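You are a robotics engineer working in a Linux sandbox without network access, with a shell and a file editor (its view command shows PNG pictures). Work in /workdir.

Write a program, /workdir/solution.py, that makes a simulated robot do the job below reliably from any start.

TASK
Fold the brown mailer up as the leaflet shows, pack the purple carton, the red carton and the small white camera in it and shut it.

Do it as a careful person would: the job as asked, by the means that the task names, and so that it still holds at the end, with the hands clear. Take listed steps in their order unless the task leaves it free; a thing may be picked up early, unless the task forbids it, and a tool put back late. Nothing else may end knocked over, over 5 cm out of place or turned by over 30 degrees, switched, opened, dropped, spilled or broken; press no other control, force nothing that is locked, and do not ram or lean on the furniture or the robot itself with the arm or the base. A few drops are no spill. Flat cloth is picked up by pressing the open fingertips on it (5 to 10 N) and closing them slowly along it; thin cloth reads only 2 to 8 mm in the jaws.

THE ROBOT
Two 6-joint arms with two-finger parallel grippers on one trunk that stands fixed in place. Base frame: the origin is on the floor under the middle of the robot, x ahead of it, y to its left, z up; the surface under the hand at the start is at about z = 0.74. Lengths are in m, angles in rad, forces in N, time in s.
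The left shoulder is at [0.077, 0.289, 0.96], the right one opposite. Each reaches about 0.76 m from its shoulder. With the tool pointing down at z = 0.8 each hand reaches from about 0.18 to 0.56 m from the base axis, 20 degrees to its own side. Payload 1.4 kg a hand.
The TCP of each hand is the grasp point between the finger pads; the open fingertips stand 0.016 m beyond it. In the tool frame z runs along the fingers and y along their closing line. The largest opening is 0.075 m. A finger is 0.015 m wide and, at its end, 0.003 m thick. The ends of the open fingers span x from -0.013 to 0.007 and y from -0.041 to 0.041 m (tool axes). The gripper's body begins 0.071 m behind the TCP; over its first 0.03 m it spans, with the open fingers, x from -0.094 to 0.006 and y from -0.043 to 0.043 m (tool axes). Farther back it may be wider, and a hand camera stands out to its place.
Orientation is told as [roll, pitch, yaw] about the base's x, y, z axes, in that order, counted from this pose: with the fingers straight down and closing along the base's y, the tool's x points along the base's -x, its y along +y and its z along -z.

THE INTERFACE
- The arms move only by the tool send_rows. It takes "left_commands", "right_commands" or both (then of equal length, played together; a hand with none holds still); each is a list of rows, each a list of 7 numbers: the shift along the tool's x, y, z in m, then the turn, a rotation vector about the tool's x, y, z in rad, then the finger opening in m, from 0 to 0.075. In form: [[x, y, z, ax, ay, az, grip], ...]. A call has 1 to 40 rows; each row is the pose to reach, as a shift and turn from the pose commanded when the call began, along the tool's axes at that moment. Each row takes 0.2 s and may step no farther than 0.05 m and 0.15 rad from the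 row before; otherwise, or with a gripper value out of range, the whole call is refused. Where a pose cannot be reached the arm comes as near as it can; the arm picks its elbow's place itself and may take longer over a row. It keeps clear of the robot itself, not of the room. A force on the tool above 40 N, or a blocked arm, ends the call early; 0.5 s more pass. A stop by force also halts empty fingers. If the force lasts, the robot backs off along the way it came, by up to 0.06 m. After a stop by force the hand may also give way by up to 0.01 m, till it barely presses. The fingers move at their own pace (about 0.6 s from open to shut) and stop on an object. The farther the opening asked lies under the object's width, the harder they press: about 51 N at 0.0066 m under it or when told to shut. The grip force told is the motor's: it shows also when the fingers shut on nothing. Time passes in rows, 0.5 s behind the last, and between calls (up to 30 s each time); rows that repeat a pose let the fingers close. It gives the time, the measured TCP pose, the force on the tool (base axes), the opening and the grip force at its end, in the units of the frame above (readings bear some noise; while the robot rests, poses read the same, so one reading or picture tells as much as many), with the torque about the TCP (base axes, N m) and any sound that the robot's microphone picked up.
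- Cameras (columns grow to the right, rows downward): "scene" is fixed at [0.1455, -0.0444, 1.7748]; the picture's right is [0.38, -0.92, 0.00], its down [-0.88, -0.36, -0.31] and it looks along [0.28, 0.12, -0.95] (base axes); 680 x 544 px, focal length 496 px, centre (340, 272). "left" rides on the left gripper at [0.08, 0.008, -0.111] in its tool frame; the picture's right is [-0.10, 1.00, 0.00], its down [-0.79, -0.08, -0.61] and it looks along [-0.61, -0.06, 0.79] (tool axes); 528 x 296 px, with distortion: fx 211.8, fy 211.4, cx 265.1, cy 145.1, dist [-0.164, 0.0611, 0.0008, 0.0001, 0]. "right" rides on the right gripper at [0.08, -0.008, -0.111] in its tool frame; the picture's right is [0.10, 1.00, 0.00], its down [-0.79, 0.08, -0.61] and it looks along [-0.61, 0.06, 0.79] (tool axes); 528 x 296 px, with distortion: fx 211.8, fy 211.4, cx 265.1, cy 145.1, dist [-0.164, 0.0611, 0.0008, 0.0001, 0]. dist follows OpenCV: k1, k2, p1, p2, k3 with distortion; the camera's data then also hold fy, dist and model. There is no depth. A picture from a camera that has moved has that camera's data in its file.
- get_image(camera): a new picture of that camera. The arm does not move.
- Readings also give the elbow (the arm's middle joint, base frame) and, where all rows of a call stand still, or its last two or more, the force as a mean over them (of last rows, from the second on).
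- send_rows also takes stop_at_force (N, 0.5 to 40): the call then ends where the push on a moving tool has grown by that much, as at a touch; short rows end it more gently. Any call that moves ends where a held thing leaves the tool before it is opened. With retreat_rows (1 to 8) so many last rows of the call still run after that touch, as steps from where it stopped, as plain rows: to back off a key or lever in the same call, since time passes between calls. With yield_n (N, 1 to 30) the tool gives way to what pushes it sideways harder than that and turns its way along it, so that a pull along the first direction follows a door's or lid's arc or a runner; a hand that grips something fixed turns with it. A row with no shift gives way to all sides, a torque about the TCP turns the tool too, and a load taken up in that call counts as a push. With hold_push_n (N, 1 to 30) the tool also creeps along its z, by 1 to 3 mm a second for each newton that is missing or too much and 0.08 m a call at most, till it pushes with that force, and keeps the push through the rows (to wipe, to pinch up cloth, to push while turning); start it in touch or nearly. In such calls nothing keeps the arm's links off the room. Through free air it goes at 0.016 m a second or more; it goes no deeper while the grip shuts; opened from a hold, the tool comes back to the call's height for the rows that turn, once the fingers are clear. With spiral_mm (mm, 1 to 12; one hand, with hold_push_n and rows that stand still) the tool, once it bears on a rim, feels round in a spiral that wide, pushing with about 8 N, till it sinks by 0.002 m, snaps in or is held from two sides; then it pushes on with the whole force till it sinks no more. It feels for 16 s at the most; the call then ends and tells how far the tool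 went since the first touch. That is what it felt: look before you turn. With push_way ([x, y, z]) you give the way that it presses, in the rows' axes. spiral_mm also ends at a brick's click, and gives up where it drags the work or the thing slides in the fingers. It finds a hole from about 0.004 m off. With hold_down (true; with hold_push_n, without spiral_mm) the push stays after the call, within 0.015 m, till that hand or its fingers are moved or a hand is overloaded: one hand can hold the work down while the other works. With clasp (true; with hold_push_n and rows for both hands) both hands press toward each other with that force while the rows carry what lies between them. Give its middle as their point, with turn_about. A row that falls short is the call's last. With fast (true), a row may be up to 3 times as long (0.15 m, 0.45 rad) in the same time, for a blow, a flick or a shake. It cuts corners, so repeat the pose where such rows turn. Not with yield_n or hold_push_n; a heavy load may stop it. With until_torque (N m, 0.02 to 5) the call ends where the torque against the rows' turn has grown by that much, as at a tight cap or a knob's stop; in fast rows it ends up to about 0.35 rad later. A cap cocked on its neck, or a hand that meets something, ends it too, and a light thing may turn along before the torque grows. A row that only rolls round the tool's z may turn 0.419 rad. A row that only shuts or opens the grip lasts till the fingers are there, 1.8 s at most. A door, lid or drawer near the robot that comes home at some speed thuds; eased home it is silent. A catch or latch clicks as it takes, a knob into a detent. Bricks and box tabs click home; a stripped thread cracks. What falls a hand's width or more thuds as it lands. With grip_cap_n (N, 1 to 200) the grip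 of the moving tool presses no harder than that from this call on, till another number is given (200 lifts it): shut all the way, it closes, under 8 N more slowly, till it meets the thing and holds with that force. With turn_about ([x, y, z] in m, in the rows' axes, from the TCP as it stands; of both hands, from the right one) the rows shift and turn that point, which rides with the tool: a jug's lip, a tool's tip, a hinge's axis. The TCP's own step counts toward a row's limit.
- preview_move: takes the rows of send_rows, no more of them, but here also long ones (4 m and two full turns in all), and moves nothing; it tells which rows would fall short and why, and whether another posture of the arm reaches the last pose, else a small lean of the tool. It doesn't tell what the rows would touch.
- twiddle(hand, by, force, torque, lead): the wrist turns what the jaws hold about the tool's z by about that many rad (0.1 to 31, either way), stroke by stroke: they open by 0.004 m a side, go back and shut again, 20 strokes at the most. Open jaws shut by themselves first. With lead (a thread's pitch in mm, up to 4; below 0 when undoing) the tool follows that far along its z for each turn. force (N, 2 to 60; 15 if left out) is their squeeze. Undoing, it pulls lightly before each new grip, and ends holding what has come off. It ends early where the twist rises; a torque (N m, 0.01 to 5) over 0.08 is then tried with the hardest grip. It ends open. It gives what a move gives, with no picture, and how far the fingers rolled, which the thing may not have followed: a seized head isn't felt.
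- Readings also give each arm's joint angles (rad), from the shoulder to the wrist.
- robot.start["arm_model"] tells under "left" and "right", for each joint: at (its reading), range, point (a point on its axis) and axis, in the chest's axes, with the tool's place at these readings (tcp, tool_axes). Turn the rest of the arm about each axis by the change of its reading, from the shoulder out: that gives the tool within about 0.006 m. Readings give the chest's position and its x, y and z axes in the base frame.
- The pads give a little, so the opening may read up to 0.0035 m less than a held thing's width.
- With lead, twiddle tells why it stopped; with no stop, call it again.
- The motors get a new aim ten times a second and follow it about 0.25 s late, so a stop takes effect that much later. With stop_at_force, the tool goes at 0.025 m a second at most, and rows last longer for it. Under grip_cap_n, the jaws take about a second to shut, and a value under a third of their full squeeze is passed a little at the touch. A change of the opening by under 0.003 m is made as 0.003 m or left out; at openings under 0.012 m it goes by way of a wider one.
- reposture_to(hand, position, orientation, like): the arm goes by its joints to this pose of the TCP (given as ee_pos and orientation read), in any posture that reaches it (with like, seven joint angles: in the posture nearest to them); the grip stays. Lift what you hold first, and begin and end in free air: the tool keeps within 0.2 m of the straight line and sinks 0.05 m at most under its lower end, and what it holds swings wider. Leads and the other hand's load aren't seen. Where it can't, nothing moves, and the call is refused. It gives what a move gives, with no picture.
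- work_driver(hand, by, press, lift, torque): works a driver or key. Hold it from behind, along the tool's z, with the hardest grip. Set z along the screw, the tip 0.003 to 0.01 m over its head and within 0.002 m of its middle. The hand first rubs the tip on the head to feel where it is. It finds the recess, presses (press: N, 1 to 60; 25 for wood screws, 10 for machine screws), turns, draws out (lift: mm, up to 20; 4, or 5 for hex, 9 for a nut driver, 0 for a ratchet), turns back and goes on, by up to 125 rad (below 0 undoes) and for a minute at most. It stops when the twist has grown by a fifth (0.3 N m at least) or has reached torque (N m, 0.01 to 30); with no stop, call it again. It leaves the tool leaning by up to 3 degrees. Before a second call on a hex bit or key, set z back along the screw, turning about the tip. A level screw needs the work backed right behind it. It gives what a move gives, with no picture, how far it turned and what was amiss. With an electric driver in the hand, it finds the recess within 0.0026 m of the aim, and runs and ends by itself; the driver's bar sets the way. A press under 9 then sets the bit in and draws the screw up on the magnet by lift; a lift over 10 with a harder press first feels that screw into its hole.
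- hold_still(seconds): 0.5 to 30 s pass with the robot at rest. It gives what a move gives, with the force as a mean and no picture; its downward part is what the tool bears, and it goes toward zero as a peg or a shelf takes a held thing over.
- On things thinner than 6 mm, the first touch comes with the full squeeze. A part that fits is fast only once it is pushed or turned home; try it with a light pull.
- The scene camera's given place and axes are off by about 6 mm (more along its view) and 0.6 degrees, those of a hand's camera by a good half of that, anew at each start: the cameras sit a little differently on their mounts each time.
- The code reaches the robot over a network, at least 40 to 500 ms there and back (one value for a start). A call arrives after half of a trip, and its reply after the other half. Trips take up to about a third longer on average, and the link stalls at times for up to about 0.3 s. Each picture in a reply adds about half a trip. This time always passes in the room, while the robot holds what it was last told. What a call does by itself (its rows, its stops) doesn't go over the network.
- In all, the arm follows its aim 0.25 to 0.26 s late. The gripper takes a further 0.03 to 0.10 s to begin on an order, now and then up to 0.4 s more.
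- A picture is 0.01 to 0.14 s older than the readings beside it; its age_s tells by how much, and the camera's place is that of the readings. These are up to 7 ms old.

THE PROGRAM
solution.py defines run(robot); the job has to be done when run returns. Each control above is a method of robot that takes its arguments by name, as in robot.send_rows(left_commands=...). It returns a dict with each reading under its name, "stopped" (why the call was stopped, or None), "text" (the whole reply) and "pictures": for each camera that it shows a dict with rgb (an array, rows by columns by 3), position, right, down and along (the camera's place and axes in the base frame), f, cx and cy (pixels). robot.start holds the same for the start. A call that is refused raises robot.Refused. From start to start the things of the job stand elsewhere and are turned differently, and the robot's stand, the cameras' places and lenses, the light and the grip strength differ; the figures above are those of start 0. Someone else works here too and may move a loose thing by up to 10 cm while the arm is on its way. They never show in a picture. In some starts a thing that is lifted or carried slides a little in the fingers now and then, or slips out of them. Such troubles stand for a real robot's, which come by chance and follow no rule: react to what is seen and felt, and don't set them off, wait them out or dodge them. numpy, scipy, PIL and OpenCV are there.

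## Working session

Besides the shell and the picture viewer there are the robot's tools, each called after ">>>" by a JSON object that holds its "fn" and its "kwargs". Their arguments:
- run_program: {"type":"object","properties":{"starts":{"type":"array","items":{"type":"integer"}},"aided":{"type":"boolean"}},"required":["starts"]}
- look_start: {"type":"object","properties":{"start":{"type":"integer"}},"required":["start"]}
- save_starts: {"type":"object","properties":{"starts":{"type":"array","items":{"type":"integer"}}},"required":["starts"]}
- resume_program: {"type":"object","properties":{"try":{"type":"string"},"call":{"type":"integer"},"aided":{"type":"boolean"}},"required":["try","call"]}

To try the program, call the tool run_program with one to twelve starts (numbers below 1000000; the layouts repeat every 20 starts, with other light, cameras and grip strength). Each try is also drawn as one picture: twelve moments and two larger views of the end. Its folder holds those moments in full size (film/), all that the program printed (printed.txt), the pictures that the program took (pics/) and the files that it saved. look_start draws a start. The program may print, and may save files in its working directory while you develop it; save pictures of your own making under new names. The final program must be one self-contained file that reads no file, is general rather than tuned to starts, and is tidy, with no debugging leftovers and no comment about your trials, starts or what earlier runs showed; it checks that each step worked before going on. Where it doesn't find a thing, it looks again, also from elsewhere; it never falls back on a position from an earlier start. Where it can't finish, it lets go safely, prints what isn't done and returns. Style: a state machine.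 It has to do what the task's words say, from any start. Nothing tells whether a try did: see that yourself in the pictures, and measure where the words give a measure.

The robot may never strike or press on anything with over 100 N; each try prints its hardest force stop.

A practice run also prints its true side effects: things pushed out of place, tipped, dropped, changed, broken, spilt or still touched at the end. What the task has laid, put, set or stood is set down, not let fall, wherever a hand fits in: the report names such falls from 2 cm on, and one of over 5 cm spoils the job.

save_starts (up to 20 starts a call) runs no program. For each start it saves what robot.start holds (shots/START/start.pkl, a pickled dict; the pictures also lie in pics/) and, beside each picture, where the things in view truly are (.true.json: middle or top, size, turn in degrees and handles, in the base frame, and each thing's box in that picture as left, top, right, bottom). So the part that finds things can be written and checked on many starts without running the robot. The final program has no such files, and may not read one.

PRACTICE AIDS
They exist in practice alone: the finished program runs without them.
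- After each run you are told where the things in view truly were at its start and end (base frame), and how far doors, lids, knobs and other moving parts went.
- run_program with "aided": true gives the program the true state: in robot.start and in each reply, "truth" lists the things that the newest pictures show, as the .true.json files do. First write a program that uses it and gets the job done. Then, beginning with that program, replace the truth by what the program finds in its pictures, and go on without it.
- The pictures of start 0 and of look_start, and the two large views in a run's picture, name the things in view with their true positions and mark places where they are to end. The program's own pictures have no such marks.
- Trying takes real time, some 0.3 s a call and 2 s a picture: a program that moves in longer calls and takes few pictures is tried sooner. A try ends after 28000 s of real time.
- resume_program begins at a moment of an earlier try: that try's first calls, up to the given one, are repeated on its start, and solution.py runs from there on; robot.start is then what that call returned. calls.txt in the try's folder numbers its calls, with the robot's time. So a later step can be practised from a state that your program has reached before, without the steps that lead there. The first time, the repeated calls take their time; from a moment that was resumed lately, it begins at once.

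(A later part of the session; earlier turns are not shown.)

```bash
cd /workdir && cat src/g_pack.py src/h_lid.py src/i_job.py
```

```text
# ---------------------------------------------------------------- packing

class Thing(NamedTuple):
    name: str
    side: str           # the hand that takes it
    size: Sequence      # length, width and height in mm
    floor: float        # the height it is set down at


THINGS = [Thing("purple carton", "right", (75, 48, 16), CARD), Thing("red carton", "right", (75, 48, 16), CARD + 16),
          Thing("small white camera", "left", (62, 52, 28), CARD)]
SOFT = 9        # N of grip for the things
PITCH = 32      # the fingers' tilt while they hold a thing, which keeps the hand clear of the lid


BESIDE = Way((-30, 185, 118), (PITCH, 0, 0), 72)
STAGE = (60, 190)       # where a thing is laid down for a better grasp
HULL = np.array([(88, 0, -121, 24), (-20, 0, -70, 62), (-80, 0, -70, 56), (-44, 0, -170, 40), (-44, 0, -240, 48)]) * MM    # balls


class Packer(Folder):
    def footprint(self, hand, thing, place):
        """Points round the foot of a thing, on the mailer and told for the left side, in mm."""
        square = [(a, b) for a, b in product(np.linspace(-0.5, 0.5, 9), repeat=2) if max(abs(a), abs(b)) == 0.5]
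        return carry(inverse(self.box) @ place, np.pad(square, ((0, 0), (0, 1))) * thing.size * MM) / MM * (1, hand.sign, 1)

    def has_room(self, hand, target):
        """Whether the hand reaches a pose clear of the mailer, and with its camera over the lane that the blank took up."""
        balls = carry(target, HULL[:, :3])
        u, v, _ = carry(inverse(self.box), balls).T
        beside = np.hypot(np.maximum(np.abs(u) - 0.07, 0), np.maximum(np.abs(v) - 0.1, 0)) > HULL[:, 3]
        in_lane = hand.sign * (balls[0, 1] - self.lane) < 0.268 or balls[0, 2] > TABLE + 0.115
        return beside.all() and in_lane and hand.reaches(target)

    def choose_grasp(self, hand, thing, place):
        """The best grasp for which there is room, and whether it suits packing."""
        options = product((0, 8, -8, 16, -16, 24, -24), (PITCH, PITCH + 6, PITCH + 12, PITCH + 18), (0, -18))
        for skew, pitch, shift in sorted(options, key=lambda o: abs(o[0]) / 8 + (o[1] - PITCH) / 7 - o[2] / 6):
            turn = skew * DEG
            grasp = Way((shift, 0, 2 + thing.size[2] / 4), (pitch * np.cos(turn), -pitch * np.sin(turn), skew), 72)
            if all(self.has_room(hand, way.within(place, hand.sign)[0]) for way in (grasp, grasp.back(65), grasp.back(90).up(30))):
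                return grasp, abs(skew) <= 8 and pitch <= PITCH + 6 and not shift
        raise Trouble(f"there is no room to grasp the {thing.name}")

    def take(self, hand, thing):
        """Pick a thing up, with a second look from just above it. Returns the grasp and whether it suits packing, if it holds."""
        place = self.find(hand, thing)
        for _ in range(4):
            grasp, suits = self.choose_grasp(hand, thing, place)
            self.go({hand: [grasp.back(90).up(30), grasp.back(65)]}, frame=place)
            before, place = place, self.find(hand, thing)
            if np.linalg.norm(gap(before, place)[:3]) < 0.012:
                break
            self.go({hand: [grasp.back(90).up(30)]}, frame=before)
        self.go({hand: [grasp.back(40), grasp]}, 0.07, place)
        self.trace(hand, ['at'], grasp, 0)
        held = grasp._replace(opening=30)
        self.go({hand: [held]}, 0.06, place, grip_cap_n=SOFT, rest=4)
        self.trace(hand, ['shut'], grasp, 0)
        self.go({hand: [held.up(12)] + suits * [held.back(90).up(30)]}, 0.12, place)
        return (held, suits) if self.holds(hand, thing) else (None, False)

    @staticmethod
    def holds(hand, thing):
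        return -5 < hand.width / MM - thing.size[1] < 14

    def set_down(self, hand, spot, opening):
        self.go({hand: [spot, spot._replace(push=-3 * UP)]}, 0.04)
        self.trace(hand, ['down'], spot, 0)
        free = spot._replace(opening=opening)
        self.go({hand: [spot, free, free]}, 0.06)
        return free

    def lay_nearer(self, hand, held):
        spot = held._replace(tip=np.add(held.tip, (*STAGE, 0)))
        self.go({hand: [spot.up(12)]}, 0.12, carrying=True)
        self.go({hand: [self.set_down(hand, spot, 72).back(30).up(90)]})

    def put_in(self, hand, thing, held):
        """Carry the held thing in between the wings and set it down."""
        spot = held._replace(tip=(7, 32, held.tip[2] + thing.floor), angles=(np.hypot(*held.angles[:2]), 0, 0))
        route = [(-50, 175, 114), (-50, 14, 112), (2, 16, 102), (7, 20, 66), (7, 32, 52)]
        self.go({hand: [spot._replace(tip=tip) for tip in route]}, 0.15, carrying=True)
        self.trace(hand, ['over'], spot, 0)
        free = self.set_down(hand, spot, thing.size[1] + 8)
        self.go({hand: [free._replace(tip=tip) for tip in route[::-1]]}, 0.15)

    def pack(self, thing):
        hand = self.arms.hands[thing.side]
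        for _ in range(6):
            self.go({hand: [BESIDE]})
            held, suits = self.take(hand, thing)
            print('held', held and np.round(held.angles), suits)
            if suits:
                return self.put_in(hand, thing, held)
            if held:
                self.lay_nearer(hand, held)


# ---------------------------------------------------------------- the lid

def face(name, point, **angles):
    """A point on a panel's outer face in mm, and the direction that folds the panel further."""
    frame = panel_frames(np.eye(4), {key.replace("_", " "): angle for key, angle in {"back": 90, **angles}.items()})[name]
    return carry(frame, np.array([*point, 0]) * MM) / MM, frame[:3, 2]


# The tuck flap's way into the mailer: the lid's angle and its own, the fingers' pitch and opening, and both torques in N mm.
TUCK = np.array([(2, 0, 2, 0, 60, 0), (4, 20, 24, 0, 100, 220), (4, 40, 44, 0, 100, 220), (3, 60, 63, 0, 90, 220), (2, 78, 80, 0, 80, 220),
                 (6, 88, 74, 28, 150, 200), (12, 98, 66, 38, 220, 200), (19, 106, 58, 38, 230, 200), (27, 113, 52, 38, 230, 200),
                 (35, 120, 48, 38, 230, 200), (43, 125, 48, 38, 230, 200), (50, 122, 50, 0, 230, 140), (57, 119, 53, 0, 230, 120),
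                 (64, 116, 56, 0, 230, 110)])
PINCHED = 4     # up to this step the flap lies between the jaws


class Closer(Packer):
    def hold_wall(self, hand):
        """Pinch a side wall near the front and press the mailer to the table by it."""
        across = Way((-8, 100, 54), (52, 0, 0), 34)
        self.go({hand: [across._replace(tip=(-20, 110, 125), angles=(35, 0, 0)), across._replace(tip=(-12, 100, 86))]})
        self.go({hand: [across]}, 0.08)
        pinch = across._replace(opening=10, grip=0)
        self.go({hand: [pinch, pinch]}, grip_cap_n=200)
        self.hold(hand, pinch._replace(push=-5 * UP))

    def leave_wall(self, hand):
        here = Way(self.where(hand), (52, 0, 0), 30)
        self.go({hand: [here._replace(opening=10, grip=0)]}, 0.1)
        self.go({hand: [here, here._replace(tip=(-14, 100, 90)), here._replace(tip=(-20, 150, 115), angles=(35, 10, 0))]}, 0.12)

    def fold_wing(self, hand, last=170):
        """Fold a wing flat against the lid with a fingertip, so that it springs back to about a right angle."""

        def way(angle, extra=0.0):
            lean = np.interp(angle, (0, 20, 90, 140), (0, 6, 0, -8))
            point, onward = face("left wing", (132.5 + 42, 92 + 43), lid=lean, left_wing=angle)
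            tilt = [np.interp(angle, (0, 90, 130, 170), values) for values in ((15, 22, 45, 52), (45, 42, 25, 15))]
            force = resistance(max(angle, 0), 111) / 43 * (angle > 0) + extra
            return Way(point - 5 * onward, (*tilt, 0), push=force * onward), onward

        behind = way(-15)[0]
        self.go({hand: [behind._replace(tip=(0, 200, 130), angles=(15, 30, 0)), behind._replace(tip=(80, 195, 140)), behind]})
        self.drive(hand, way, np.linspace(10, last, 12), rigid=True)
        self.work(hand, [way(last, -0.5)[0]], 0.08, rigid=True, rest=10)
        self.note("over*")
        back = [way(angle)[0]._replace(push=(0, 0, 0)) for angle in (150, 125, 100, 75)]
        self.work(hand, back + [back[-1]._replace(tip=(-10, 170, 135), angles=(25, 20, 0))], 0.14)

    @staticmethod
    def on_lid(angle, force=0.0, clear=0.0):
        """A fingertip on the lid's outer face, and the direction that shuts the lid."""
        point, onward = face("lid", (132.5 + 62, 45), lid=angle)
        return Way(point + (3, 0, 2) - clear * onward, (3, 48, 0), push=force * onward), onward

    def tuck_in(self, hand, other):
        """Turn the tuck flap down between the jaws, then push it in with one fingertip while the other hand leans the lid."""
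        v = np.clip(-30 - hand.sign * self.box[1, 3] / MM / 2, -30, 30)

        def ways(step, radius, extras=(0, 0)):
            lid, tuck, pitch, opening, lid_torque, tuck_torque = (np.interp(step, range(len(TUCK)), column) for column in TUCK.T)
            angles = (0, 45, -90, pitch)
            point, onward = face("tuck", (252 + radius, v), lid=lid, tuck=tuck)
            if step > PINCHED:
                force = tuck_torque / radius + extras[0]
                rest = lid_torque - force * (radius + 119.5 * np.cos(tuck * DEG))
                point -= np.interp(lid + tuck - pitch, (0, 70), (0, 4.5)) * onward
                return (Way(point, angles, opening, 1, force * onward), onward), self.on_lid(lid, max(rest, 0) / 62 + extras[1])
            lever = np.cross(point - on_panel("lid", (252, v), back=90, lid=lid), OUT)
            push = (lid_torque - tuck_torque) / 120 * face("lid", (252, 0), lid=lid)[1] - 4 * UP
            pinch = Way(point + onward * CARD / 2, angles, push=push, twist=(push @ lever - tuck_torque) * OUT)
            return (pinch, 0 * UP), (self.on_lid(lid, 0, 4)[0], 0 * UP)

        pinch = ways(0, 44)[0][0]._replace(push=(0, 0, 0), twist=(0, 0, 0))
        astride = pinch._replace(opening=56)
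        self.go({hand: [((-10, 170, 190), (15, 25, -45), 56), astride._replace(tip=(50, 150, 255)), astride._replace(tip=(55, v + 35, 270))],
                 other: [((20, 190, 125), (20, 25, 0)), ((105, 170, 160), (8, 40, 0)), self.on_lid(-10, 0, 12)[0]]}, grip_cap_n=200)
        self.go({hand: [astride], other: [self.on_lid(-4, 0, 7)[0]]}, 0.08)
        self.go({hand: [pinch] * 4})
        self.trace(hand, ['pinch'], pinch, 0)
        radius, extras = self.where(hand)[2] - on_panel("lid", (252, 0), back=90)[2], np.zeros(2)
        for first in range(0, len(TUCK) - 1):
            halfway, (work, lean) = ways(first + 0.5, radius, extras), ways(first + 1, radius, extras)
            self.go({hand: [halfway[0][0], work[0]], other: [halfway[1][0], lean[0]]}, 0.06)
            lags = np.array([(work[0].tip - self.where(hand, 1)) @ work[1], (lean[0].tip - self.where(other)) @ lean[1]])
            extras = np.clip(extras + (0.08, 0.15) * np.clip(lags, -12, 15), -2, 4)
            self.trace(hand, [first + 1], work[0], extras[0])
            if first > 3: self.trace(other, [first + 1], lean[0], extras[1])
        self.note("in*")
        last = work[0]._replace(push=(0, 0, 0))
        self.go({hand: [last, last._replace(tip=last.tip + (-25, 0, 18))], other: [self.on_lid(65, 4)[0]]}, 0.06)
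        self.note("free*")
        for angle in (70, 77, 84, 92):
            self.go({other: [self.on_lid(angle, 6)[0]]}, 0.04)
            self.trace(other, [angle], self.on_lid(angle)[0], 0)
        self.go({other: [self.on_lid(92, 18)[0]]}, 0.04, rest=5)
        self.note("home*")
        self.go({other: [self.on_lid(90)[0], self.on_lid(90)[0].up(70)]}, 0.06, rest=10)
        self.note("end*")


# ---------------------------------------------------------------- the job

class Job(Closer):
    """The states of the job. Each one acts, checks what came of it and returns the state that follows."""

    def __init__(self, robot):
        super().__init__(robot)
        self.worker = self.holder = self.place = None
        self.waiting = list(THINGS)

    def swap(self):
        self.worker, self.holder = self.holder, self.worker

    def nearer_first(self):
        """The hands, beginning with the one that reaches its back ear more easily."""
        return sorted(self.both, key=lambda hand: np.linalg.norm(carry(self.box, (0.114, 0.1 * hand.sign, 0)) - hand.chain.points[0]))

    def angle(self, panel):
        """The angle at which a panel of the working hand's side was last seen."""
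        return self.angles.get(f"{self.worker.side} {panel}", 0)

    def check(self, panel):
        """Look at the mailer with the working hand, and return the angle of a panel."""
        name = panel if panel in PANELS else f"{self.worker.side} {panel}"
        self.see(self.worker, name)
        return self.angles[name]

    def locate(self):
        """find the flat mailer"""
        for hand in self.both:
            self.arms.anchor(hand)
        self.box = None
        self.go({hand: [OVERVIEWS[self.attempt % len(OVERVIEWS)]] for hand in self.both}, frame=ROOM)
        sightings = self.sight()
        if len(sightings) < 2:
            return self.locate
        self.box = calibrate(self.both, sightings, blank_in(sightings[0]))
        self.go({self.left: [((380, 60, 160), (22, 0, 0), 75)], self.right: [((380, 150, 160), (22, 0, 0), 75)]},
                frame=on_table(0, self.box[1, 3], 0))
        ahead = self.sight()
        if len(ahead) < 2 or max(apart(self.box, blank_in(sighting)) for sighting in ahead) > 25:
            return self.locate
        self.box = calibrate(self.both, sightings + ahead, self.box)
        for view, place, _ in sightings + ahead:
            view.place = self.box @ place
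        left, right = (free_beside(view, self.box) for view, *_ in sightings)
        self.log('free', left / MM, right / MM)
        self.lane = self.box[1, 3] + np.clip((left - right) / 2, -0.025, 0.025)
        self.place = choose_place(ahead[0][0], self.box, self.lane)
        return self.square

    def square(self):
        """draw the flat mailer to where both hands can work on it"""
        self.go({hand: [self.towing().up(90)] for hand in self.both})
        sightings = self.sight()
        if not sightings:
            return self.locate
        before, self.box = self.box, blank_in(min(sightings, key=lambda sighting: np.trace(sighting[2])))
        self.log('square', gap(self.box, self.place)[[0, 1, 5]] * (1000, 1000, 57.3))
        if apart(before, self.box) > 35:
            return self.square
        if apart(self.box, self.place) < 7 + 2 * self.attempt:
            return self.survey
        target = self.box @ nudge(1.15 * gap(self.box, self.place))     # the fingertips creep over the card
        turned = target.copy()
        turned[0, 3] = min(self.box[0, 3], turned[0, 3])
        self.slide([turned, target])
        return self.square

    def survey(self):
        """calibrate the hands on the flat mailer"""
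        sightings, frame = [], self.box
        for way in SURVEY:
            self.go({hand: [way] for hand in self.both}, frame=frame)
            sightings += self.sight()
            if {view.hand for view, *_ in sightings} != set(self.both):
                return self.locate
            self.box = calibrate(self.both, sightings, self.box)
        agreeing = [sighting for sighting in sightings if apart(self.box, blank_in(sighting)) < 8]
        self.log('misfit', [round(apart(self.box, blank_in(sighting))) for sighting in sightings], 'off', apart(self.box, self.place))
        if len(agreeing) < 9:
            return self.survey
        self.box = calibrate(self.both, agreeing, self.box)
        if apart(self.box, self.place) > 20:
            return self.square
        self.worker, self.holder = self.nearer_first()
        self.pin(self.holder, PIN_FLAT)
        return self.crease_side

    def crease_side(self):
        """break in the crease of a side flap while there is room for it"""
        self.go({self.worker: [((0, 250, 80), (12, 7, 0), 75, 1)]})
        raised = self.prise(self.worker, self.side_flap(self.worker))
        self.check("inner")
        if not raised:
            return self.crease_side
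        return self.front_ear if "front" in self.angles else self.front_wall

    def front_wall(self):
        """stand the front wall up"""
        turning = Way((-80, 120, 130), (15, 15, -50), 30)
        self.go({self.worker: [turning, ((-110, 105, 90), (4, 16, -90), 75, -1)]})
        if self.angles.get("front", 0) > 8 or self.prise(self.worker, FRONT_WALL):
            self.turn_over(self.worker, FRONT_WALL, 138, 10)
        self.go({self.worker: [turning]})
        return self.front_ear if self.check("front") > 70 else self.front_wall

    def front_ear(self):
        """fold a front ear in"""
        self.go({self.worker: [((-70, 145, 120), (6, 0, 0), 36)]})
        self.fold_front_ear(self.worker, 168 + 5 * self.attempt)
        return self.make_room if self.check("front ear") > 86 else self.front_ear

    def make_room(self):
        """push the things away from the edge of a back ear"""
        hand = self.worker
        for thing in THINGS:
            if thing.side == hand.side:
                self.go({hand: [BESIDE]})
                rim = self.footprint(hand, thing, self.find(hand, thing))
                inner = rim[np.abs(rim[:, 0] - 95) < 30, 1].min(initial=999)
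                self.log(thing.name, 'inner edge', inner)
                if inner < 186:
                    u = rim[:, 0].mean()
                    edge = rim[np.abs(rim[:, 0] - u) < 10, 1].min()
                    self.shove(hand, u, edge - 16, edge + 194 - inner)
                    return self.make_room
        return self.back_ear

    def back_ear(self):
        """fold a back ear in"""
        self.go({self.worker: [((20, 160, 120), (15, 7, 0), 50, 1), ((80, 165, 90), (20, 7, 0), 50, 1)]})
        for _ in range(1 + self.attempt if self.angle("back ear") < 8 else 0):
            self.flick(self.worker, BACK_EAR)
        self.turn_over(self.worker, BACK_EAR, 170, 3.5)
        if self.check("back ear") < 86:
            return self.back_ear
        return self.back_wall if self.holder.side + " back ear" in self.angles else self.change_hands

    def change_hands(self):
        """hold the mailer with the other hand"""
        self.swap()
        self.pin(self.holder, PIN_EARS)
        self.see(self.worker)
        return self.crease_side

    def back_wall(self):
        """stand the back wall up"""
        self.swap()
        self.pin(self.holder, PIN_WALLS)
        self.see(self.worker)
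        self.go({self.worker: [((95, 110, 110), (16, 0, 0), 36)]})
        held = self.raise_back_wall(self.worker)
        self.unpin(self.pinned)
        self.pinned = (self.worker, held, self.box)
        self.swap()
        if self.check("back") < 84:
            raise Trouble("the back wall has slipped out of the fingers")
        return self.clamp

    def clamp(self):
        """set the front wall upright and hold both walls by their ears"""
        held = self.pinned[1]
        self.hold(self.worker, self.clamp_ears(self.worker))
        self.leave_ear(self.holder, held)
        self.swap()
        self.see(self.worker, "front", "back", self.worker.side + " front ear", self.worker.side + " back ear")
        if min(self.angles["front"], self.angles["back"]) < 84:
            raise Trouble("the front and back walls do not stay upright")
        return self.side_up

    def side_up(self):
        """raise a side flap"""
        self.go({self.worker: [((-10, 160, 120), (24, 7, 0), 60, 1), ((0, 250, 80), (15, 7, 0), 60, 1)]})
        self.lift_side(self.worker)
        self.note("lifted")
        return self.side_over

    def side_over(self):
        """roll a side wall over the ears and lock it"""
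        self.roll_side(self.worker)
        self.note("rolled*")
        holding = self.lock_side(self.worker)
        self.angles.update({f"{self.worker.side} {panel}": 90 for panel in ("outer", "top", "inner")})
        angles = self.pinned[1].angles
        self.hold(self.worker, holding)
        self.let_go(self.holder, angles)
        self.swap()
        self.see(self.worker)
        if self.angle("outer") < 80:
            return self.side_up
        return self.move_out

    def move_out(self):
        """move the folded mailer to where there is room to fill and shut it"""
        hand, hold, frame = self.pinned
        eased = hold._replace(push=-2 * UP, twist=(0, 0, 0))
        self.go({hand: [eased]}, 0.06, frame)
        self.box = on_table(0.41, np.clip(0.02, self.lane - 0.02, self.lane + 0.02), 0)
        self.go({hand: [eased]}, 0.05, rest=2)
        self.let_go(hand, hold.angles)
        self.see(hand)
        return self.wing

    def wing(self):
        """fold a wing of the lid"""
        self.hold_wall(self.holder)
        self.see(self.worker)
        self.fold_wing(self.worker, 170 + 3 * self.attempt)
        self.leave_wall(self.holder)
        if self.check("wing") < 88:
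            return self.wing
        self.swap()
        return self.wing if self.angle("wing") < 88 else self.fill

    def fill(self):
        """pack the things"""
        thing = self.waiting[0]
        self.go({hand: [BESIDE] for hand in self.both})
        self.pack(thing)
        self.see(self.arms.hands[thing.side])
        self.waiting.pop(0)
        return self.fill if self.waiting else self.shut

    def shut(self):
        """shut the lid"""
        self.worker, self.holder = self.both if self.box[1, 3] < 0.02 else self.both[::-1]
        self.go({hand: [BESIDE] for hand in self.both})
        self.tuck_in(self.worker, self.holder)
        self.go({hand: [LOOK] for hand in self.both})
        return None if self.check("lid") > 87 else self.shut

    def run(self, state=None):
        state, visits = state or self.locate, Counter()
        while state:
            key = (state, self.worker, len(self.waiting))
            self.attempt = visits[key]
            visits[key] += 1
            if self.attempt > 5:
                raise Trouble(f"it has not been possible to {state.__doc__}")
            self.enter(state)
            state = state()

    def enter(self, state):
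        pass
```

```bash
cd /workdir && cat dev/dbg.py dev/go.py dev/e33.py dev/mk.sh dev/l.sh dev/s.sh; tail -5 runs/068_start1/calls.txt; head -3 runs/068_start1/calls.txt; grep -n "CK\|ck" runs/068_start1/out.txt | tail -5 | cut -c1-200
```

```text
# ---------------------------------------------------------------- development only
import builtins, pickle, time
np.set_printoptions(precision=4, suppress=True, linewidth=200)
_LOG = open('out.txt', 'w')
def print(*a): builtins.print(*a, file=_LOG, flush=True)
def tool(az, tilt, yaw):
    return rot(np.array([np.sin(az * DEG), -np.cos(az * DEG), 0]) * tilt * DEG) @ rot_z(yaw * DEG) @ DOWN
VIEWS = ((170, 25), (90, 10)); QUIET = False; TRACE = False
RESUME = None
class Counted:
    def __init__(s, robot): s._r = robot; s.n = 0; s.start = robot.start; s.Refused = robot.Refused
    def __getattr__(s, k):
        f = getattr(s._r, k)
        def call(**a): s.n += 1; return f(**a)
        return call
class Dev(Job):
    def __init__(s, robot):
        s.rep = type(robot).__name__ == 'Rep'; s.tr = {}; s.tbox = None; s.at = None
        if not s.rep: robot = Counted(robot)
        if RESUME and not s.rep: robot.start = dict(robot.start, **RESUME['start']); robot.n = RESUME['n']
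        super().__init__(robot); s.robot = robot; s.arms.log = lambda *w: print('   **' if w[0] == 'STOP' else '   ~', *w); s.moves = []
        if RESUME and not s.rep:
            s.at = RESUME['name']; s.__dict__.update(RESUME['cell'])
            for h in s.both: h.__dict__.update(RESUME[h.side]); h.push = np.r_[h.push, 0, 0, 0][:6]
            if isinstance(getattr(s, 'pinned', None), tuple): s.pinned = (s.arms.hands[s.pinned[0]], Way(*s.pinned[1]), s.pinned[2])
    def ck(s, name):
        if s.rep: return
        plain = lambda v: isinstance(v, (np.ndarray, dict, float, int, str, type(None)))
        st = dict(name=name, n=s.robot.n, start={k: v for k, v in {**s.robot.start, **s.arms.reply}.items() if k not in ('pictures', 'text')}, cell={k: v for k, v in s.__dict__.items() if plain(v) and k not in ('at', 'rep')})
        if getattr(s, 'pinned', None): st['cell']['pinned'] = (s.pinned[0].side, tuple(s.pinned[1]), s.pinned[2])
        for h in s.both: st[h.side] = {k: v for k, v in h.__dict__.items() if plain(v)}
        pickle.dump(st, open(f'ck_{name}.pkl', 'wb')); print('CK', name, s.robot.n, 't=%.0f' % s.arms.reply['t'])
    def begin(s):
        if s.rep: s.box = s.robot.base()
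        else:
            s.survey(); s.truth('left', 'right'); s.tbox = s.truebox(); s.box0 = s.box
    def truebox(s):
        m = s.tr['brown mailer']; yaw = (m['yaw'] + 90) * DEG
        return on_table(*m['centre'][:2], yaw)
    def refresh(s):
        if s.rep: B = s.robot.base(); s.box = on_table(B[0, 3], B[1, 3], rotvec(B[:3, :3])[2])
        else: s.box = s.box0 @ inverse(s.tbox) @ s.truebox()
    def truth(s, *cams, tag='', views=()):
        if s.rep:
            print(tag, s.robot.report())
            if views: s.robot.snap(*views, tag=tag)
            s.tr = {k: dict(now=v) for k, v in s.robot.angles().items()}; return s.tr
        seen = {}
        for c in cams or ('scene', 'left', 'right'):
            r = s.robot.get_image(camera=c)
            for t in r.get('truth') or []: seen[t['name'].replace('brown mailer ', '')] = t
        sh = lambda n: n.replace('left ', 'l').replace('right ', 'r').replace('front ear', 'FE').replace('back ear', 'BE')
        m = seen.get('brown mailer', {})
        if tag or s.changed(seen): print(tag, '   box', m.get('centre'), m.get('yaw'), m.get('tilt'), ' '.join('%s=%.0f' % (sh(k), t['now']) for k, t in seen.items() if abs(t.get('now', 0) - s.tr.get(k, {}).get('now', 0)) >= 1))
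        s.tr.update(seen); return s.tr
    def note(s, tag):
        if s.rep and QUIET and tag[:4] != 'rest': return
        s.truth(tag=tag, views=VIEWS if '*' in tag else ())
    def go(s, ways, speed=0.2, frame=None, say=False, **opts):
        st = super().go(ways, speed, frame, **opts); r = s.arms.reply; f = s.box if frame is None or isinstance(frame, dict) else frame
        extra = {k: v for k, v in r.items() if not (k.startswith(('left_', 'right_', 'chest', 'left joints', 'right joints')) or k in ('text', 't', 'truth', 'pictures', 'stopped', 'stops so far') or not v)}
        if 'heard' in extra: print('   heard', extra['heard'])
        s.moves += [(getattr(s.robot, 'n', 0), getattr(s, 'state', ''), h.side, speed, h.aim, h.heading, h.push, h.joints, h.force) for h in ways]
        return st
    def trace(s, h, steps, w, extra):
        if TRACE: print('   ', steps[-1] if isinstance(steps[-1], str) else round(float(steps[-1]), 1), 'err', np.round(s.where(h, w[3]) - w[0], 1), 'x%.1f w%.1f F%.0f' % (extra, h.width * 1000, h.force[2]), s.news())
    def dump(s, *names):
        B = inverse(s.truebox())
        for n in names:
            t = s.tr[n]; print('     ', n, np.round(carry(B, t['centre']) * 1000, 1), {k: v for k, v in t.items() if k not in ('name', 'box', 'centre')})
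    def changed(s, seen): return any(abs(t.get('now', 0) - s.tr.get(k, {}).get('now', 0)) >= 1 for k, t in seen.items())
    def tip(s, h, finger=0): return np.round(carry(inverse(s.box) @ h.pose, [0, h.sign * finger * h.width / 2, .016]) * 1000 * [1, h.sign, 1], 1)
    def news(s):
        if s.rep: return s.robot.report()
        now = dict(x.split('=') for x in s.live().replace('lid wing', 'W').replace('left', 'l').split(' ') if '=' in x); m = s.tr.get('brown mailer', {}); now['box'] = '%s,%s,%s' % (m['centre'][0], m['centre'][1], m['yaw']) if m else ''
        old = getattr(s, 'old', {}); s.old = {**old, **now}
        return ' '.join(f'{k}={v}' for k, v in now.items() if old.get(k) != v)
    def live(s):
        if s.rep: return s.robot.report()
        sh = lambda n: n.replace('brown mailer ', '').replace('left ', 'l').replace('right ', 'r').replace('front ear', 'FE').replace('back ear', 'BE').replace(' wall', '')
        T = s.arms.reply.get('truth') or []; m = [t for t in T if t['name'] == 'brown mailer']
        for t in T: s.tr[t['name'].replace('brown mailer ', '')] = t
        return ' '.join('%s=%.0f' % (sh(t['name']), t['now']) for t in T if abs(t.get('now', 0)) >= 1) + ''.join(' box %s %s t%s' % (t['centre'], t['yaw'], t['tilt']) for t in m)
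    def mv(s, h, pts, speed=.1, tag='', **o):
        st = Cell.go(s, {h: pts}, speed, **o); w = Way(*pts[-1])
        print(tag, np.round(w[0]), 'err', np.round(s.tip(h, w[3]) - w[0], 1), 'F', h.force * [1, h.sign, 1], 'w%.0f' % (h.width * 1000), s.live(), (st or '')[:90], *[v for k, v in s.arms.reply.items() if 'sound' in k or 'heard' in k]); return st


# aided driver: the job with the truth in place of see() and find(); records pictures
TRACE=True; VIEWS=((200,35),); STOP=None; FROM=None; MORE=True; LAYOUT=None; CHEAT=True
SETUP=dict(box=(.402,.002,0))
LOOK_B=Way((50,170,125),(10,15,0),75); LOOK_C=Way((-15,150,125),(0,25,-80),75)
def tname(n): return {'front':'front wall','back':'back wall'}.get(n) or n
class Go(Dev):
    looks=[]; state=''
    def log(s,*w): print('   .',*[round(float(x),1) if isinstance(x,(float,np.floating)) else x for x in w])
    def note(s,tag):
        if s.rep: return Dev.note(s,tag)
        print('  ',tag,s.news())
    def go(s,ways,*a,**k):
        try: return Dev.go(s,ways,*a,**k)
        finally:
            m=[t for t in s.arms.reply.get('truth') or [] if t['name']=='brown mailer']
            if m:
                now=np.r_[np.array(m[0]['centre'][:2])*1000,m[0]['yaw']*2.]; old=getattr(s,'lastbox',now); s.lastbox=now
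                if np.abs(now-old).max()>=5 and s.state not in ('square','move_out'): print('   >> box jumped',np.round(now-old),'call',s.robot.n,*[s.tip(h) for h in s.both])
    def shoot(s,hand,tag,names=()):
        r=s.robot.get_image(camera=hand.side); T={t['name'].replace('brown mailer ',''):t for t in r.get('truth') or []}; s.tr.update(T)
        plain=lambda h:{k:(v.copy() if isinstance(v,np.ndarray) else v) for k,v in h.__dict__.items() if k!='chain'}
        s.looks.append(dict(n=s.robot.n,cam=hand.side,tag=tag,state=s.state,names=names,hands={h.side:plain(h) for h in s.both},truth=dict(s.tr),seen=list(T),box=s.box,angles=dict(s.angles),box0=getattr(s,'box0',None),tbox=s.tbox))
        pickle.dump((s.robot.start['arm_model'],s.looks),open('looks.pkl','wb'))
        return View(r['pictures'][hand.side],hand)
    def sight(s):
        s.arms.look=lambda cam:s.shoot(s.arms.hands[cam],'sight')
        return Job.sight(s)
    def tangle(s,n):
        if s.rep: return 90 if s.state=='clamp' else s.robot.angles()[n]
        for k,t in s.tr.items():
            if k.replace(' lid wing',' wing').replace(' wall','').replace(' flap','').replace(' strip','')==n: return t['now']
        print('NO TRUTH',n,list(s.tr)); return 0
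    def see(s,hand,*names):
        s.go({hand:[LOOK]})
        if not s.rep: s.shoot(hand,'A',names)
        s.refresh(); 
        if MORE and names and s.state!='crease_side':
            for tag,w in [('B',LOOK_B)]*(s.state=='back_ear')+[('C',LOOK_C)]*(s.state in ('front_wall','front_ear','back_wall','clamp','wing','shut')):
                s.go({hand:[w]})
                if not s.rep: s.shoot(hand,tag,names)
                s.go({hand:[LOOK]})
        for n in names: s.angles[n]=s.tangle(n)
        print('  see',hand.side,{n:round(s.angles[n]) for n in names},s.news())
    def find(s,hand,thing):
        if s.rep: b=s.robot.d.body(thing.name); return on_table(*b.xpos[:2],rotvec(b.xmat.reshape(3,3))[2])
        s.shoot(hand,'find',(thing.name,)); t=s.tr[thing.name]; print('  found',thing.name,t['centre'],t['yaw'],'' if thing.name in s.looks[-1]['seen'] else 'NOT IN VIEW')
        return s.box0@inverse(s.tbox)@on_table(*t['centre'][:2],((t['yaw']+180)%180-90)*DEG)
    def locate(s):
        if s.rep: s.box=s.robot.base(); s.lane=s.box[1,3]; s.place=s.box; return s.survey
        n=Job.locate(s)
        if n==s.square: m=s.tr['brown mailer']; print('  box',s.box[:2,3],rotvec(s.box[:3,:3])[2]/DEG,'true',m['centre'],m['yaw']+90,'place',s.place[:2,3],rotvec(s.place[:3,:3])[2]/DEG)
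        return n
    def survey(s):
        if s.rep:
            for w in SURVEY: s.go({h:[w] for h in s.both})
            s.worker,s.holder=s.nearer_first()
            s.pin(s.holder,PIN_FLAT); return s.crease_side
        pin=s.pin
        def first(*a): s.tbox=s.truebox(); s.box0=s.box; print('  belief err',gap(s.tbox,s.box)[[0,1,5]]*[1000,1000,57.3]); pin(*a)
        s.pin=first; n=Job.survey(s); del s.pin
        return n
    def enter(s,state):
        name=state.__name__; s.state=name; side=s.worker.side[0] if s.worker else ''
        tag=f'{name}_{side}{len(s.waiting) if name=="fill" else ""}{s.attempt or ""}'
        if s.rep: print('--',tag,s.robot.report())
        else: s.who=dict(worker=s.worker and s.worker.side,waiting=len(s.waiting),clicks=s.arms.clicks); s.ck(tag)
        if STOP and tag.startswith(STOP): raise StopIteration
BOXED={'front':90,'back':90,'front ear':90,'back ear':90,'outer':90,'top':90,'inner':90}
def run(robot):
    c=Go(robot); state=None
    if c.at:
        state=getattr(c,c.state); c.waiting=THINGS[3-c.who['waiting']:]
        if c.who['worker']: c.worker=c.arms.hands[c.who['worker']]; c.holder=[h for h in c.both if h is not c.worker][0]
    if FROM:
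        c.box=c.robot.base(); c.lane=c.box[1,3]; c.worker,c.holder=c.both; c.angles={n:a for n,a in c.robot.angles().items() if a}; c.go({h:[LOOK] for h in c.both}); state=getattr(c,FROM)
    try: c.run(state); print('DONE',c.news()); builtins.print('DONE')
    except StopIteration: pass
    except Trouble as e: print('TROUBLE',c.state,e,c.news()); builtins.print('TROUBLE',c.state,e)
    except Exception: import traceback; print('TROUBLE',traceback.format_exc()); builtins.print('BUG',traceback.format_exc()[-150:])
    finally: pickle.dump(c.moves,open('moves.pkl','wb'))
def run(robot):
    c=Go(robot); h=c.left; np.set_printoptions(precision=0,suppress=True)
    c.go({h:[Way((-5,200,120),(22,0,0))]})
    for dz in [-12,-3,-3,-3,-3,0,0,3,3,3,3,0,-3,-3,-10,-10,10,10,-1,-1,-1]:
        w=Way((-5,200,120),(22,0,0)).up(dz+getattr(c,'z',0)); c.z=w.tip[2]-120; c.go({h:[w]},.06)
        cmd=h.chain.solve(h.command,h.aim); print(dz,'h',h.heading[1:4].round(1)*10,'lead',(cmd-h.joints)[1:4]*1000,'err',c.where(h)-w.tip)
    thing=THINGS[2]; c.go({h:[BESIDE]}); p=c.find(h,thing)
    at=carry(inverse(c.box),p[:3,3])/MM; top=Way((at[0],at[1],28),(25,-20,35)); print(at)
    c.go({h:[top.back(90).up(20),top.back(40)]}); p=c.find(h,thing); at=carry(inverse(c.box),p[:3,3])/MM; top=top._replace(tip=(at[0],at[1],29)); print(at)
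    c.go({h:[top.up(25),top.up(8)]}); c.go({h:[top,top._replace(push=-5*UP)]},.05); print(c.where(h))
    end=top._replace(tip=(at[0],200,29),push=(0,-2.3,-5)); c.go({h:[top._replace(push=end.push),end]},.08); print(c.where(h))
    c.go({h:[end._replace(push=(0,0,0)),end._replace(push=(0,0,0)).up(40),BESIDE]}); p=c.find(h,thing); print(carry(inverse(c.box),p[:3,3])/MM)
    c.waiting=THINGS[2:]; c.worker,c.holder=c.both
    try: c.run(c.fill); print('DONE',c.news())
    except Trouble as e: print('TROUBLE',c.state,e,c.news())
#!/bin/bash
# dev/mk.sh [-r RUNNUMBER CHECKPOINT] EXP...
cd /workdir; R=""
if [ "$1" = -r ]; then R=$(python3 -c "
import pickle,base64,glob,sys,zlib
f=glob.glob('runs/$2*/ck_$3.pkl')[0]; b=open(f,'rb').read()
print('import base64,zlib; RESUME=pickle.loads(zlib.decompress(base64.b64decode(%r)))'%base64.b64encode(zlib.compress(b)).decode()); print('resume try',f.split('/')[1],'call',pickle.loads(b)['n'],file=sys.stderr)"); shift 3; fi
(cat src/[a-y]_*.py dev/dbg.py; echo "$R"; cat $(for e in "$@"; do echo dev/$e.py; done)) > solution.py; python3 -m py_compile solution.py
#!/bin/bash
# dev/l.sh RUN FROM TO : condensed log between two checkpoints
cd /workdir; sed -n "/^CK $2/,/^CK ${3:-zzz}/p" runs/$1*/out.txt | grep -v 'sight' | sed -E 's/ +/ /g; s/\[ /[/; s/ \]/]/; s/ err / /; s/ x-?0\.0//; s/box=0/b=/; s/~ settle /~/; s/^ //; s/(-?[0-9]+)\.[0-9]*([] ])/\1\2/g; s/(-?[0-9]+)\.[0-9]*([] ])/\1\2/g; s/; the commanded.*//' | cut -c1-${4:-140} | paste -sd'|' | sed 's/|CK /\n/g; s/ |/|/g'
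#!/bin/bash
# compact summary of the last N runs
cd /workdir; for d in $(ls -d runs/* | tail -${1:-1}); do echo "== $d"; sed -E "s/\{.(stopped|hand out).*//" $d/out.txt | uniq | grep -E '^CK|see |TROUBLE|DONE|\*\*|box \[|belief|free|misfit' | sed -E 's/^CK ([a-z_0-9]*) ([0-9]*) t=.*/\1@\2/; s/ +/ /g; s/ see (left|right) \{([^}]*)\}.*/(\2)/; s/(left|right) //g; s/'"'"'//g' | cut -c1-${2:-130} | paste -sd' '; done
399 680.1 s send_rows
400 680.4 s get_image
401 682.5 s send_rows
402 682.7 s get_image
403 684.2 s send_rows
1 0.8 s reposture_to
2 1.8 s reposture_to
3 4.2 s send_rows
108:    176.0 err [ 6.3  4.7 -2.7] x-2.0 w0.0 F1 rW=172 lid=-9 back=85 box=0.419,0.094,-92.0
111:CK fill_l3 369 t=626
117:    over err [-4.7  5.4 31.2] x0.0 w47.2 F-2 back=89 rW=95
120:CK fill_l2 383 t=651
129:CK fill_l1 397 t=677
```

>>> {"fn": "resume_program", "kwargs": {"try": "068_start1", "call": 397, "aided": true}}

```text
start 1: the program ran to its end; ended at 793 s after 76 calls; force stops 1, the hardest at 40 N; side effects: none; picture: runs/069_start1/film.png
truly, at the start (base frame, m): brown mailer middle [0.402, 0.128, 0.741], turned -86.0 degrees; purple carton middle [0.52, -0.095, 0.748], turned -90.0 degrees; brown mailer inside top [0.406, 0.128, 0.743], turned -86.0 degrees; red carton middle [0.621, -0.086, 0.748], turned -74.0 degrees; small white camera middle [0.539, 0.371, 0.754], turned -100.0 degrees; brown mailer left front ear middle [0.297, 0.248, 0.741], turned to -0.0 degrees (shut 90.0, open 0.0); brown mailer left outer wall middle [0.392, 0.267, 0.741], turned to 0.0 degrees (shut 90.0, open 0.0); brown mailer front wall middle [0.306, 0.121, 0.741], turned to 0.0 degrees (shut 90.0, open 0.0); brown mailer left wall top middle [0.389,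 0.305, 0.741], turned to 0.0 degrees (shut 90.0, open 0.0); folded red t-shirt middle [0.353, -0.258, 0.771], turned -89.0 degrees; brown mailer left inner wall middle [0.386, 0.344, 0.741], turned to 0.0 degrees (shut 90.0, open 0.0); brown mailer left back ear middle [0.488, 0.262, 0.741], turned to 0.0 degrees (shut 90.0, open 0.0); folded yellow t-shirt middle [0.351, -0.255, 0.75], turned -91.0 degrees; brown mailer back wall middle [0.499, 0.135, 0.741], turned to -0.0 degrees (shut 90.0, open 0.0); travel bottle middle [0.495, -0.286, 0.782], turned -90.0 degrees; brown mailer right front ear middle [0.316, -0.006, 0.741], turned to -0.0 degrees (shut 90.0, open 0.0)
truly, at the end (base frame, m): brown mailer middle [0.367, 0.082, 0.741], turned -60.0 degrees; purple carton middle [0.391, 0.055, 0.751], turned -60.0 degrees; brown mailer inside top [0.37, 0.084, 0.743], turned -60.0 degrees; red carton middle [0.391, 0.056, 0.767], turned -61.0 degrees; small white camera middle [0.36, 0.119, 0.757], turned -65.0 degrees; brown mailer right wall top middle [0.418, -0.005, 0.812], turned to 93.2 degrees (shut 90.0, open 0.0); brown mailer left wall top middle [0.316, 0.168, 0.813], turned to 84.5 degrees (shut 90.0, open 0.0); brown mailer left lid wing middle [0.349, 0.176, 0.872], turned to 93.7 degrees (shut 90.0, open 0.0); brown mailer right lid wing middle [0.441, 0.018, 0.872], turned to 89.9 degrees (shut 90.0, open 0.0); brown mailer right front ear middle [0.388, -0.022, 0.776], turned to 89.6 degrees (shut 90.0, open 0.0); brown mailer right outer wall middle [0.419, -0.008, 0.777], turned to 89.6 degrees (shut 90.0, open 0.0); brown mailer left outer wall middle [0.315, 0.171, 0.777], turned to 89.6 degrees (shut 90.0, open 0.0); brown mailer right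 inner wall middle [0.416, -0.001, 0.777], turned to 86.2 degrees (shut 90.0, open 0.0); travel bottle middle [0.495, -0.17, 0.782], turned -115.0 degrees; brown mailer left inner wall middle [0.318, 0.165, 0.778], turned to 94.9 degrees (shut 90.0, open 0.0); travel bottle middle [0.553, -0.17, 0.782], turned -90.0 degrees
truly, parts that move: brown mailer left front ear turns from 90 (shut) to 0 (open) degrees: -0 at the start, -0 to 96.9 on the way, 89.6 at the end; brown mailer left outer wall turns from 90 (shut) to 0 (open) degrees: 0 at the start, -0.8 to 90.6 on the way, 89.6 at the end; brown mailer front wall turns from 90 (shut) to 0 (open) degrees: 0 at the start, 0 to 92.2 on the way, 90.2 at the end; brown mailer left wall top turns from 90 (shut) to 0 (open) degrees: 0 at the start, 0 to 88.6 on the way, 84.5 at the end; brown mailer left inner wall turns from 90 (shut) to 0 (open) degrees: 0 at the start, 0 to 108.6 on the way, 94.9 at the end; brown mailer left back ear turns from 90 (shut) to 0 (open) degrees: 0 at the start, 0 to 116.4 on the way, 89.6 at the end; brown mailer back wall turns from 90 (shut) to 0 (open) degrees: -0 at the start, -0 to 92.3 on the way, 91 at the end; brown mailer right front ear turns from 90 (shut) to 0 (open) degrees: -0 at the start, -0 to 100.3 on the way, 89.6 at the end
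```

```bash
cd /workdir && cut -c1-190 runs/069_start1/out.txt | head -120
```

```text
-12 h [ 10.  10. -10.] lead [ -2.  13. -19.] err [-3.  0. -5.]
-3 h [ 10.  10. -10.] lead [ -5.  13. -19.] err [-4. -0. -6.]
-3 h [ 10.  10. -10.] lead [ -3.  13. -19.] err [-4. -0. -6.]
-3 h [ 10.  10. -10.] lead [ -3.  12. -21.] err [-4. -0. -6.]
-3 h [ 10.  10. -10.] lead [ -2.  12. -20.] err [-4. -0. -5.]
0 h [ 10.  10. -10.] lead [ -2.  12. -20.] err [-4. -0. -5.]
0 h [ 10.  10. -10.] lead [ -2.  12. -20.] err [-4. -0. -5.]
3 h [-10. -10.  10.] lead [-27.  -4.  -9.] err [-4.  0. -4.]
3 h [-10. -10.  10.] lead [-23.  -8.  -1.] err [-3.  0. -3.]
3 h [-10. -10.  10.] lead [-24.  -7.  -1.] err [-2.  0. -3.]
3 h [-10. -10.  10.] lead [-22.  -9.   1.] err [-3.  0. -3.]
0 h [-10. -10.  10.] lead [-22.  -8.   1.] err [-2.  0. -3.]
-3 h [ 10.  10. -10.] lead [ -2.  15. -19.] err [-3. -1. -5.]
-3 h [ 10.  10. -10.] lead [ -8.  18. -23.] err [-3. -1. -6.]
-10 h [ 10.  10. -10.] lead [ -6.  17. -22.] err [-3. -1. -5.]
-10 h [ 10.  10. -10.] lead [ -5.  15. -22.] err [-4. -1. -6.]
10 h [-10. -10.  10.] lead [-25. -13.   1.] err [-4. -0. -5.]
10 h [-10. -10.  10.] lead [-21.  -8.   1.] err [-2. -0. -2.]
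-1 h [ -1.   1. -10.] lead [ -8.   6. -14.] err [-0.  0. -1.]
-1 h [  9.  10. -10.] lead [ -3.  13. -17.] err [-3.  0. -5.]
-1 h [ 10.  10. -10.] lead [ -1.  10. -17.] err [-4. -1. -5.]
  found small white camera [0.539, 0.371, 0.754] -100.0 
[113. 279.   0.]
  found small white camera [0.548, 0.434, 0.754] -100.0 
[121. 342.   0.]
[122. 341.  32.]
[129. 194.  32.]
  found small white camera [0.556, 0.292, 0.754] -101.0 
[132. 200.   0.]
CK fill_l1 428 t=711
  found small white camera [0.556, 0.292, 0.754] -101.0 
  found small white camera [0.556, 0.292, 0.754] -101.0 
    at err [128. 199.  -3.] x0.0 w72.0 F3 
    shut err [130. 199.  -3.] x0.0 w51.8 F2 
held [32. -0.  0.] True
    over err [-8.  0. 34.] x0.0 w51.6 F2 top=93 lW=97
    down err [-6. -2.  1.] x0.0 w51.8 F11 
  see left {} lW=94
CK shut_l 442 t=737
    pinch err [ -0.   1. -15.] x0.0 w2.0 F0 flap=-1 lid=2 back=90 box=0.42,0.094,-91.0
    1.0 err [ 1.  4. -2.] x0.0 w2.0 F7 flap=19 lid=4 box=0.419,0.094,-91.0
    2.0 err [ 2.  4. -2.] x0.0 w2.0 F5 flap=41 box=0.419,0.094,-90.0
    3.0 err [ 2.  3. -4.] x0.0 w2.0 F6 flap=62 lid=2 box=0.418,0.094,-90.0
    4.0 err [ 2.  3. -4.] x0.0 w2.0 F5 flap=79
    5.0 err [-2.  1. -5.] x-0.4 w28.4 F8 flap=89 lid=7
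    5.0 err [ 2. -2. -5.] x0.1 w0.0 F-1 
    6.0 err [ 0.  4. -4.] x-0.7 w38.2 F6 flap=106 lid=12 back=91
    6.0 err [-2. -2. -4.] x-0.2 w0.0 F-0 
    7.0 err [ 3.  5. -3.] x-1.0 w38.0 F4 flap=113 lid=15 box=0.417,0.094,-89.0
    7.0 err [ 1. -3. -2.] x-0.2 w0.0 F0 
   >> box jumped [-20.  -1.  26.] call 454 [ 25.  45. 119.] [-23.  29. 131.]
    8.0 err [  5.  12. -14.] x-2.0 w37.8 F1 lid=9 flap=136 top=84 box=0.397,0.093,-76.0
    8.0 err [-13.  -0. -11.] x-2.0 w0.0 F0 
   >> box jumped [-7.  0. 12.] call 455 [ 17.  46. 113.] [-26.  28. 128.]
    9.0 err [11. 12. -4.] x-2.0 w37.8 F3 lid=6 flap=139 box=0.39,0.093,-70.0
    9.0 err [-13.   1. -13.] x-2.0 w0.0 F0 
   >> box jumped [-7. -3. 12.] call 456 [  7.  48. 102.] [-26.  28. 123.]
    10.0 err [18. 12.  6.] x-2.0 w37.8 F4 lid=4 flap=142 box=0.383,0.09,-64.0
    10.0 err [-16.   3. -19.] x-2.0 w0.0 F-0 
   >> box jumped [-6. -3.  2.] call 457 [ 2. 47. 99.] [-28.  29. 117.]
    11.0 err [12. 12. -4.] x-2.0 w0.0 F2 lid=2 flap=78 box=0.377,0.087,-63.0
    11.0 err [-16.   2. -16.] x-2.0 w0.0 F0 
    12.0 err [ 7.  8. -4.] x-2.0 w0.0 F2 
    12.0 err [-12.   2. -13.] x-2.0 w0.0 F-0 
    13.0 err [ 6.  8. -3.] x-2.0 w0.0 F2 box=0.375,0.087,-62.0
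    13.0 err [ -9.   2. -14.] x-2.0 w0.0 F-0 
   in* 
   free* top=93 box=0.374,0.086,-62.0
   >> box jumped [-5. -2.  2.] call 461 [-11.  51.  72.] [-78.  19. 107.]
    70.0 err [-17.   6. -25.] x0.0 w0.0 F1 box=0.369,0.084,-61.0
    77.0 err [-16.   8. -29.] x0.0 w0.0 F1 box=0.369,0.083,-61.0
    84.0 err [-14.   8. -29.] x0.0 w0.0 F0 
    92.0 err [-10.   8. -28.] x0.0 w0.0 F1 
   home* 
   end* box=0.368,0.082,-60.0
  see right {'lid': 1} top=84 box=0.367,0.082,-60.0
CK shut_r 472 t=790
TROUBLE shut the right hand cannot reach [ 0. -0.  1.] 
```

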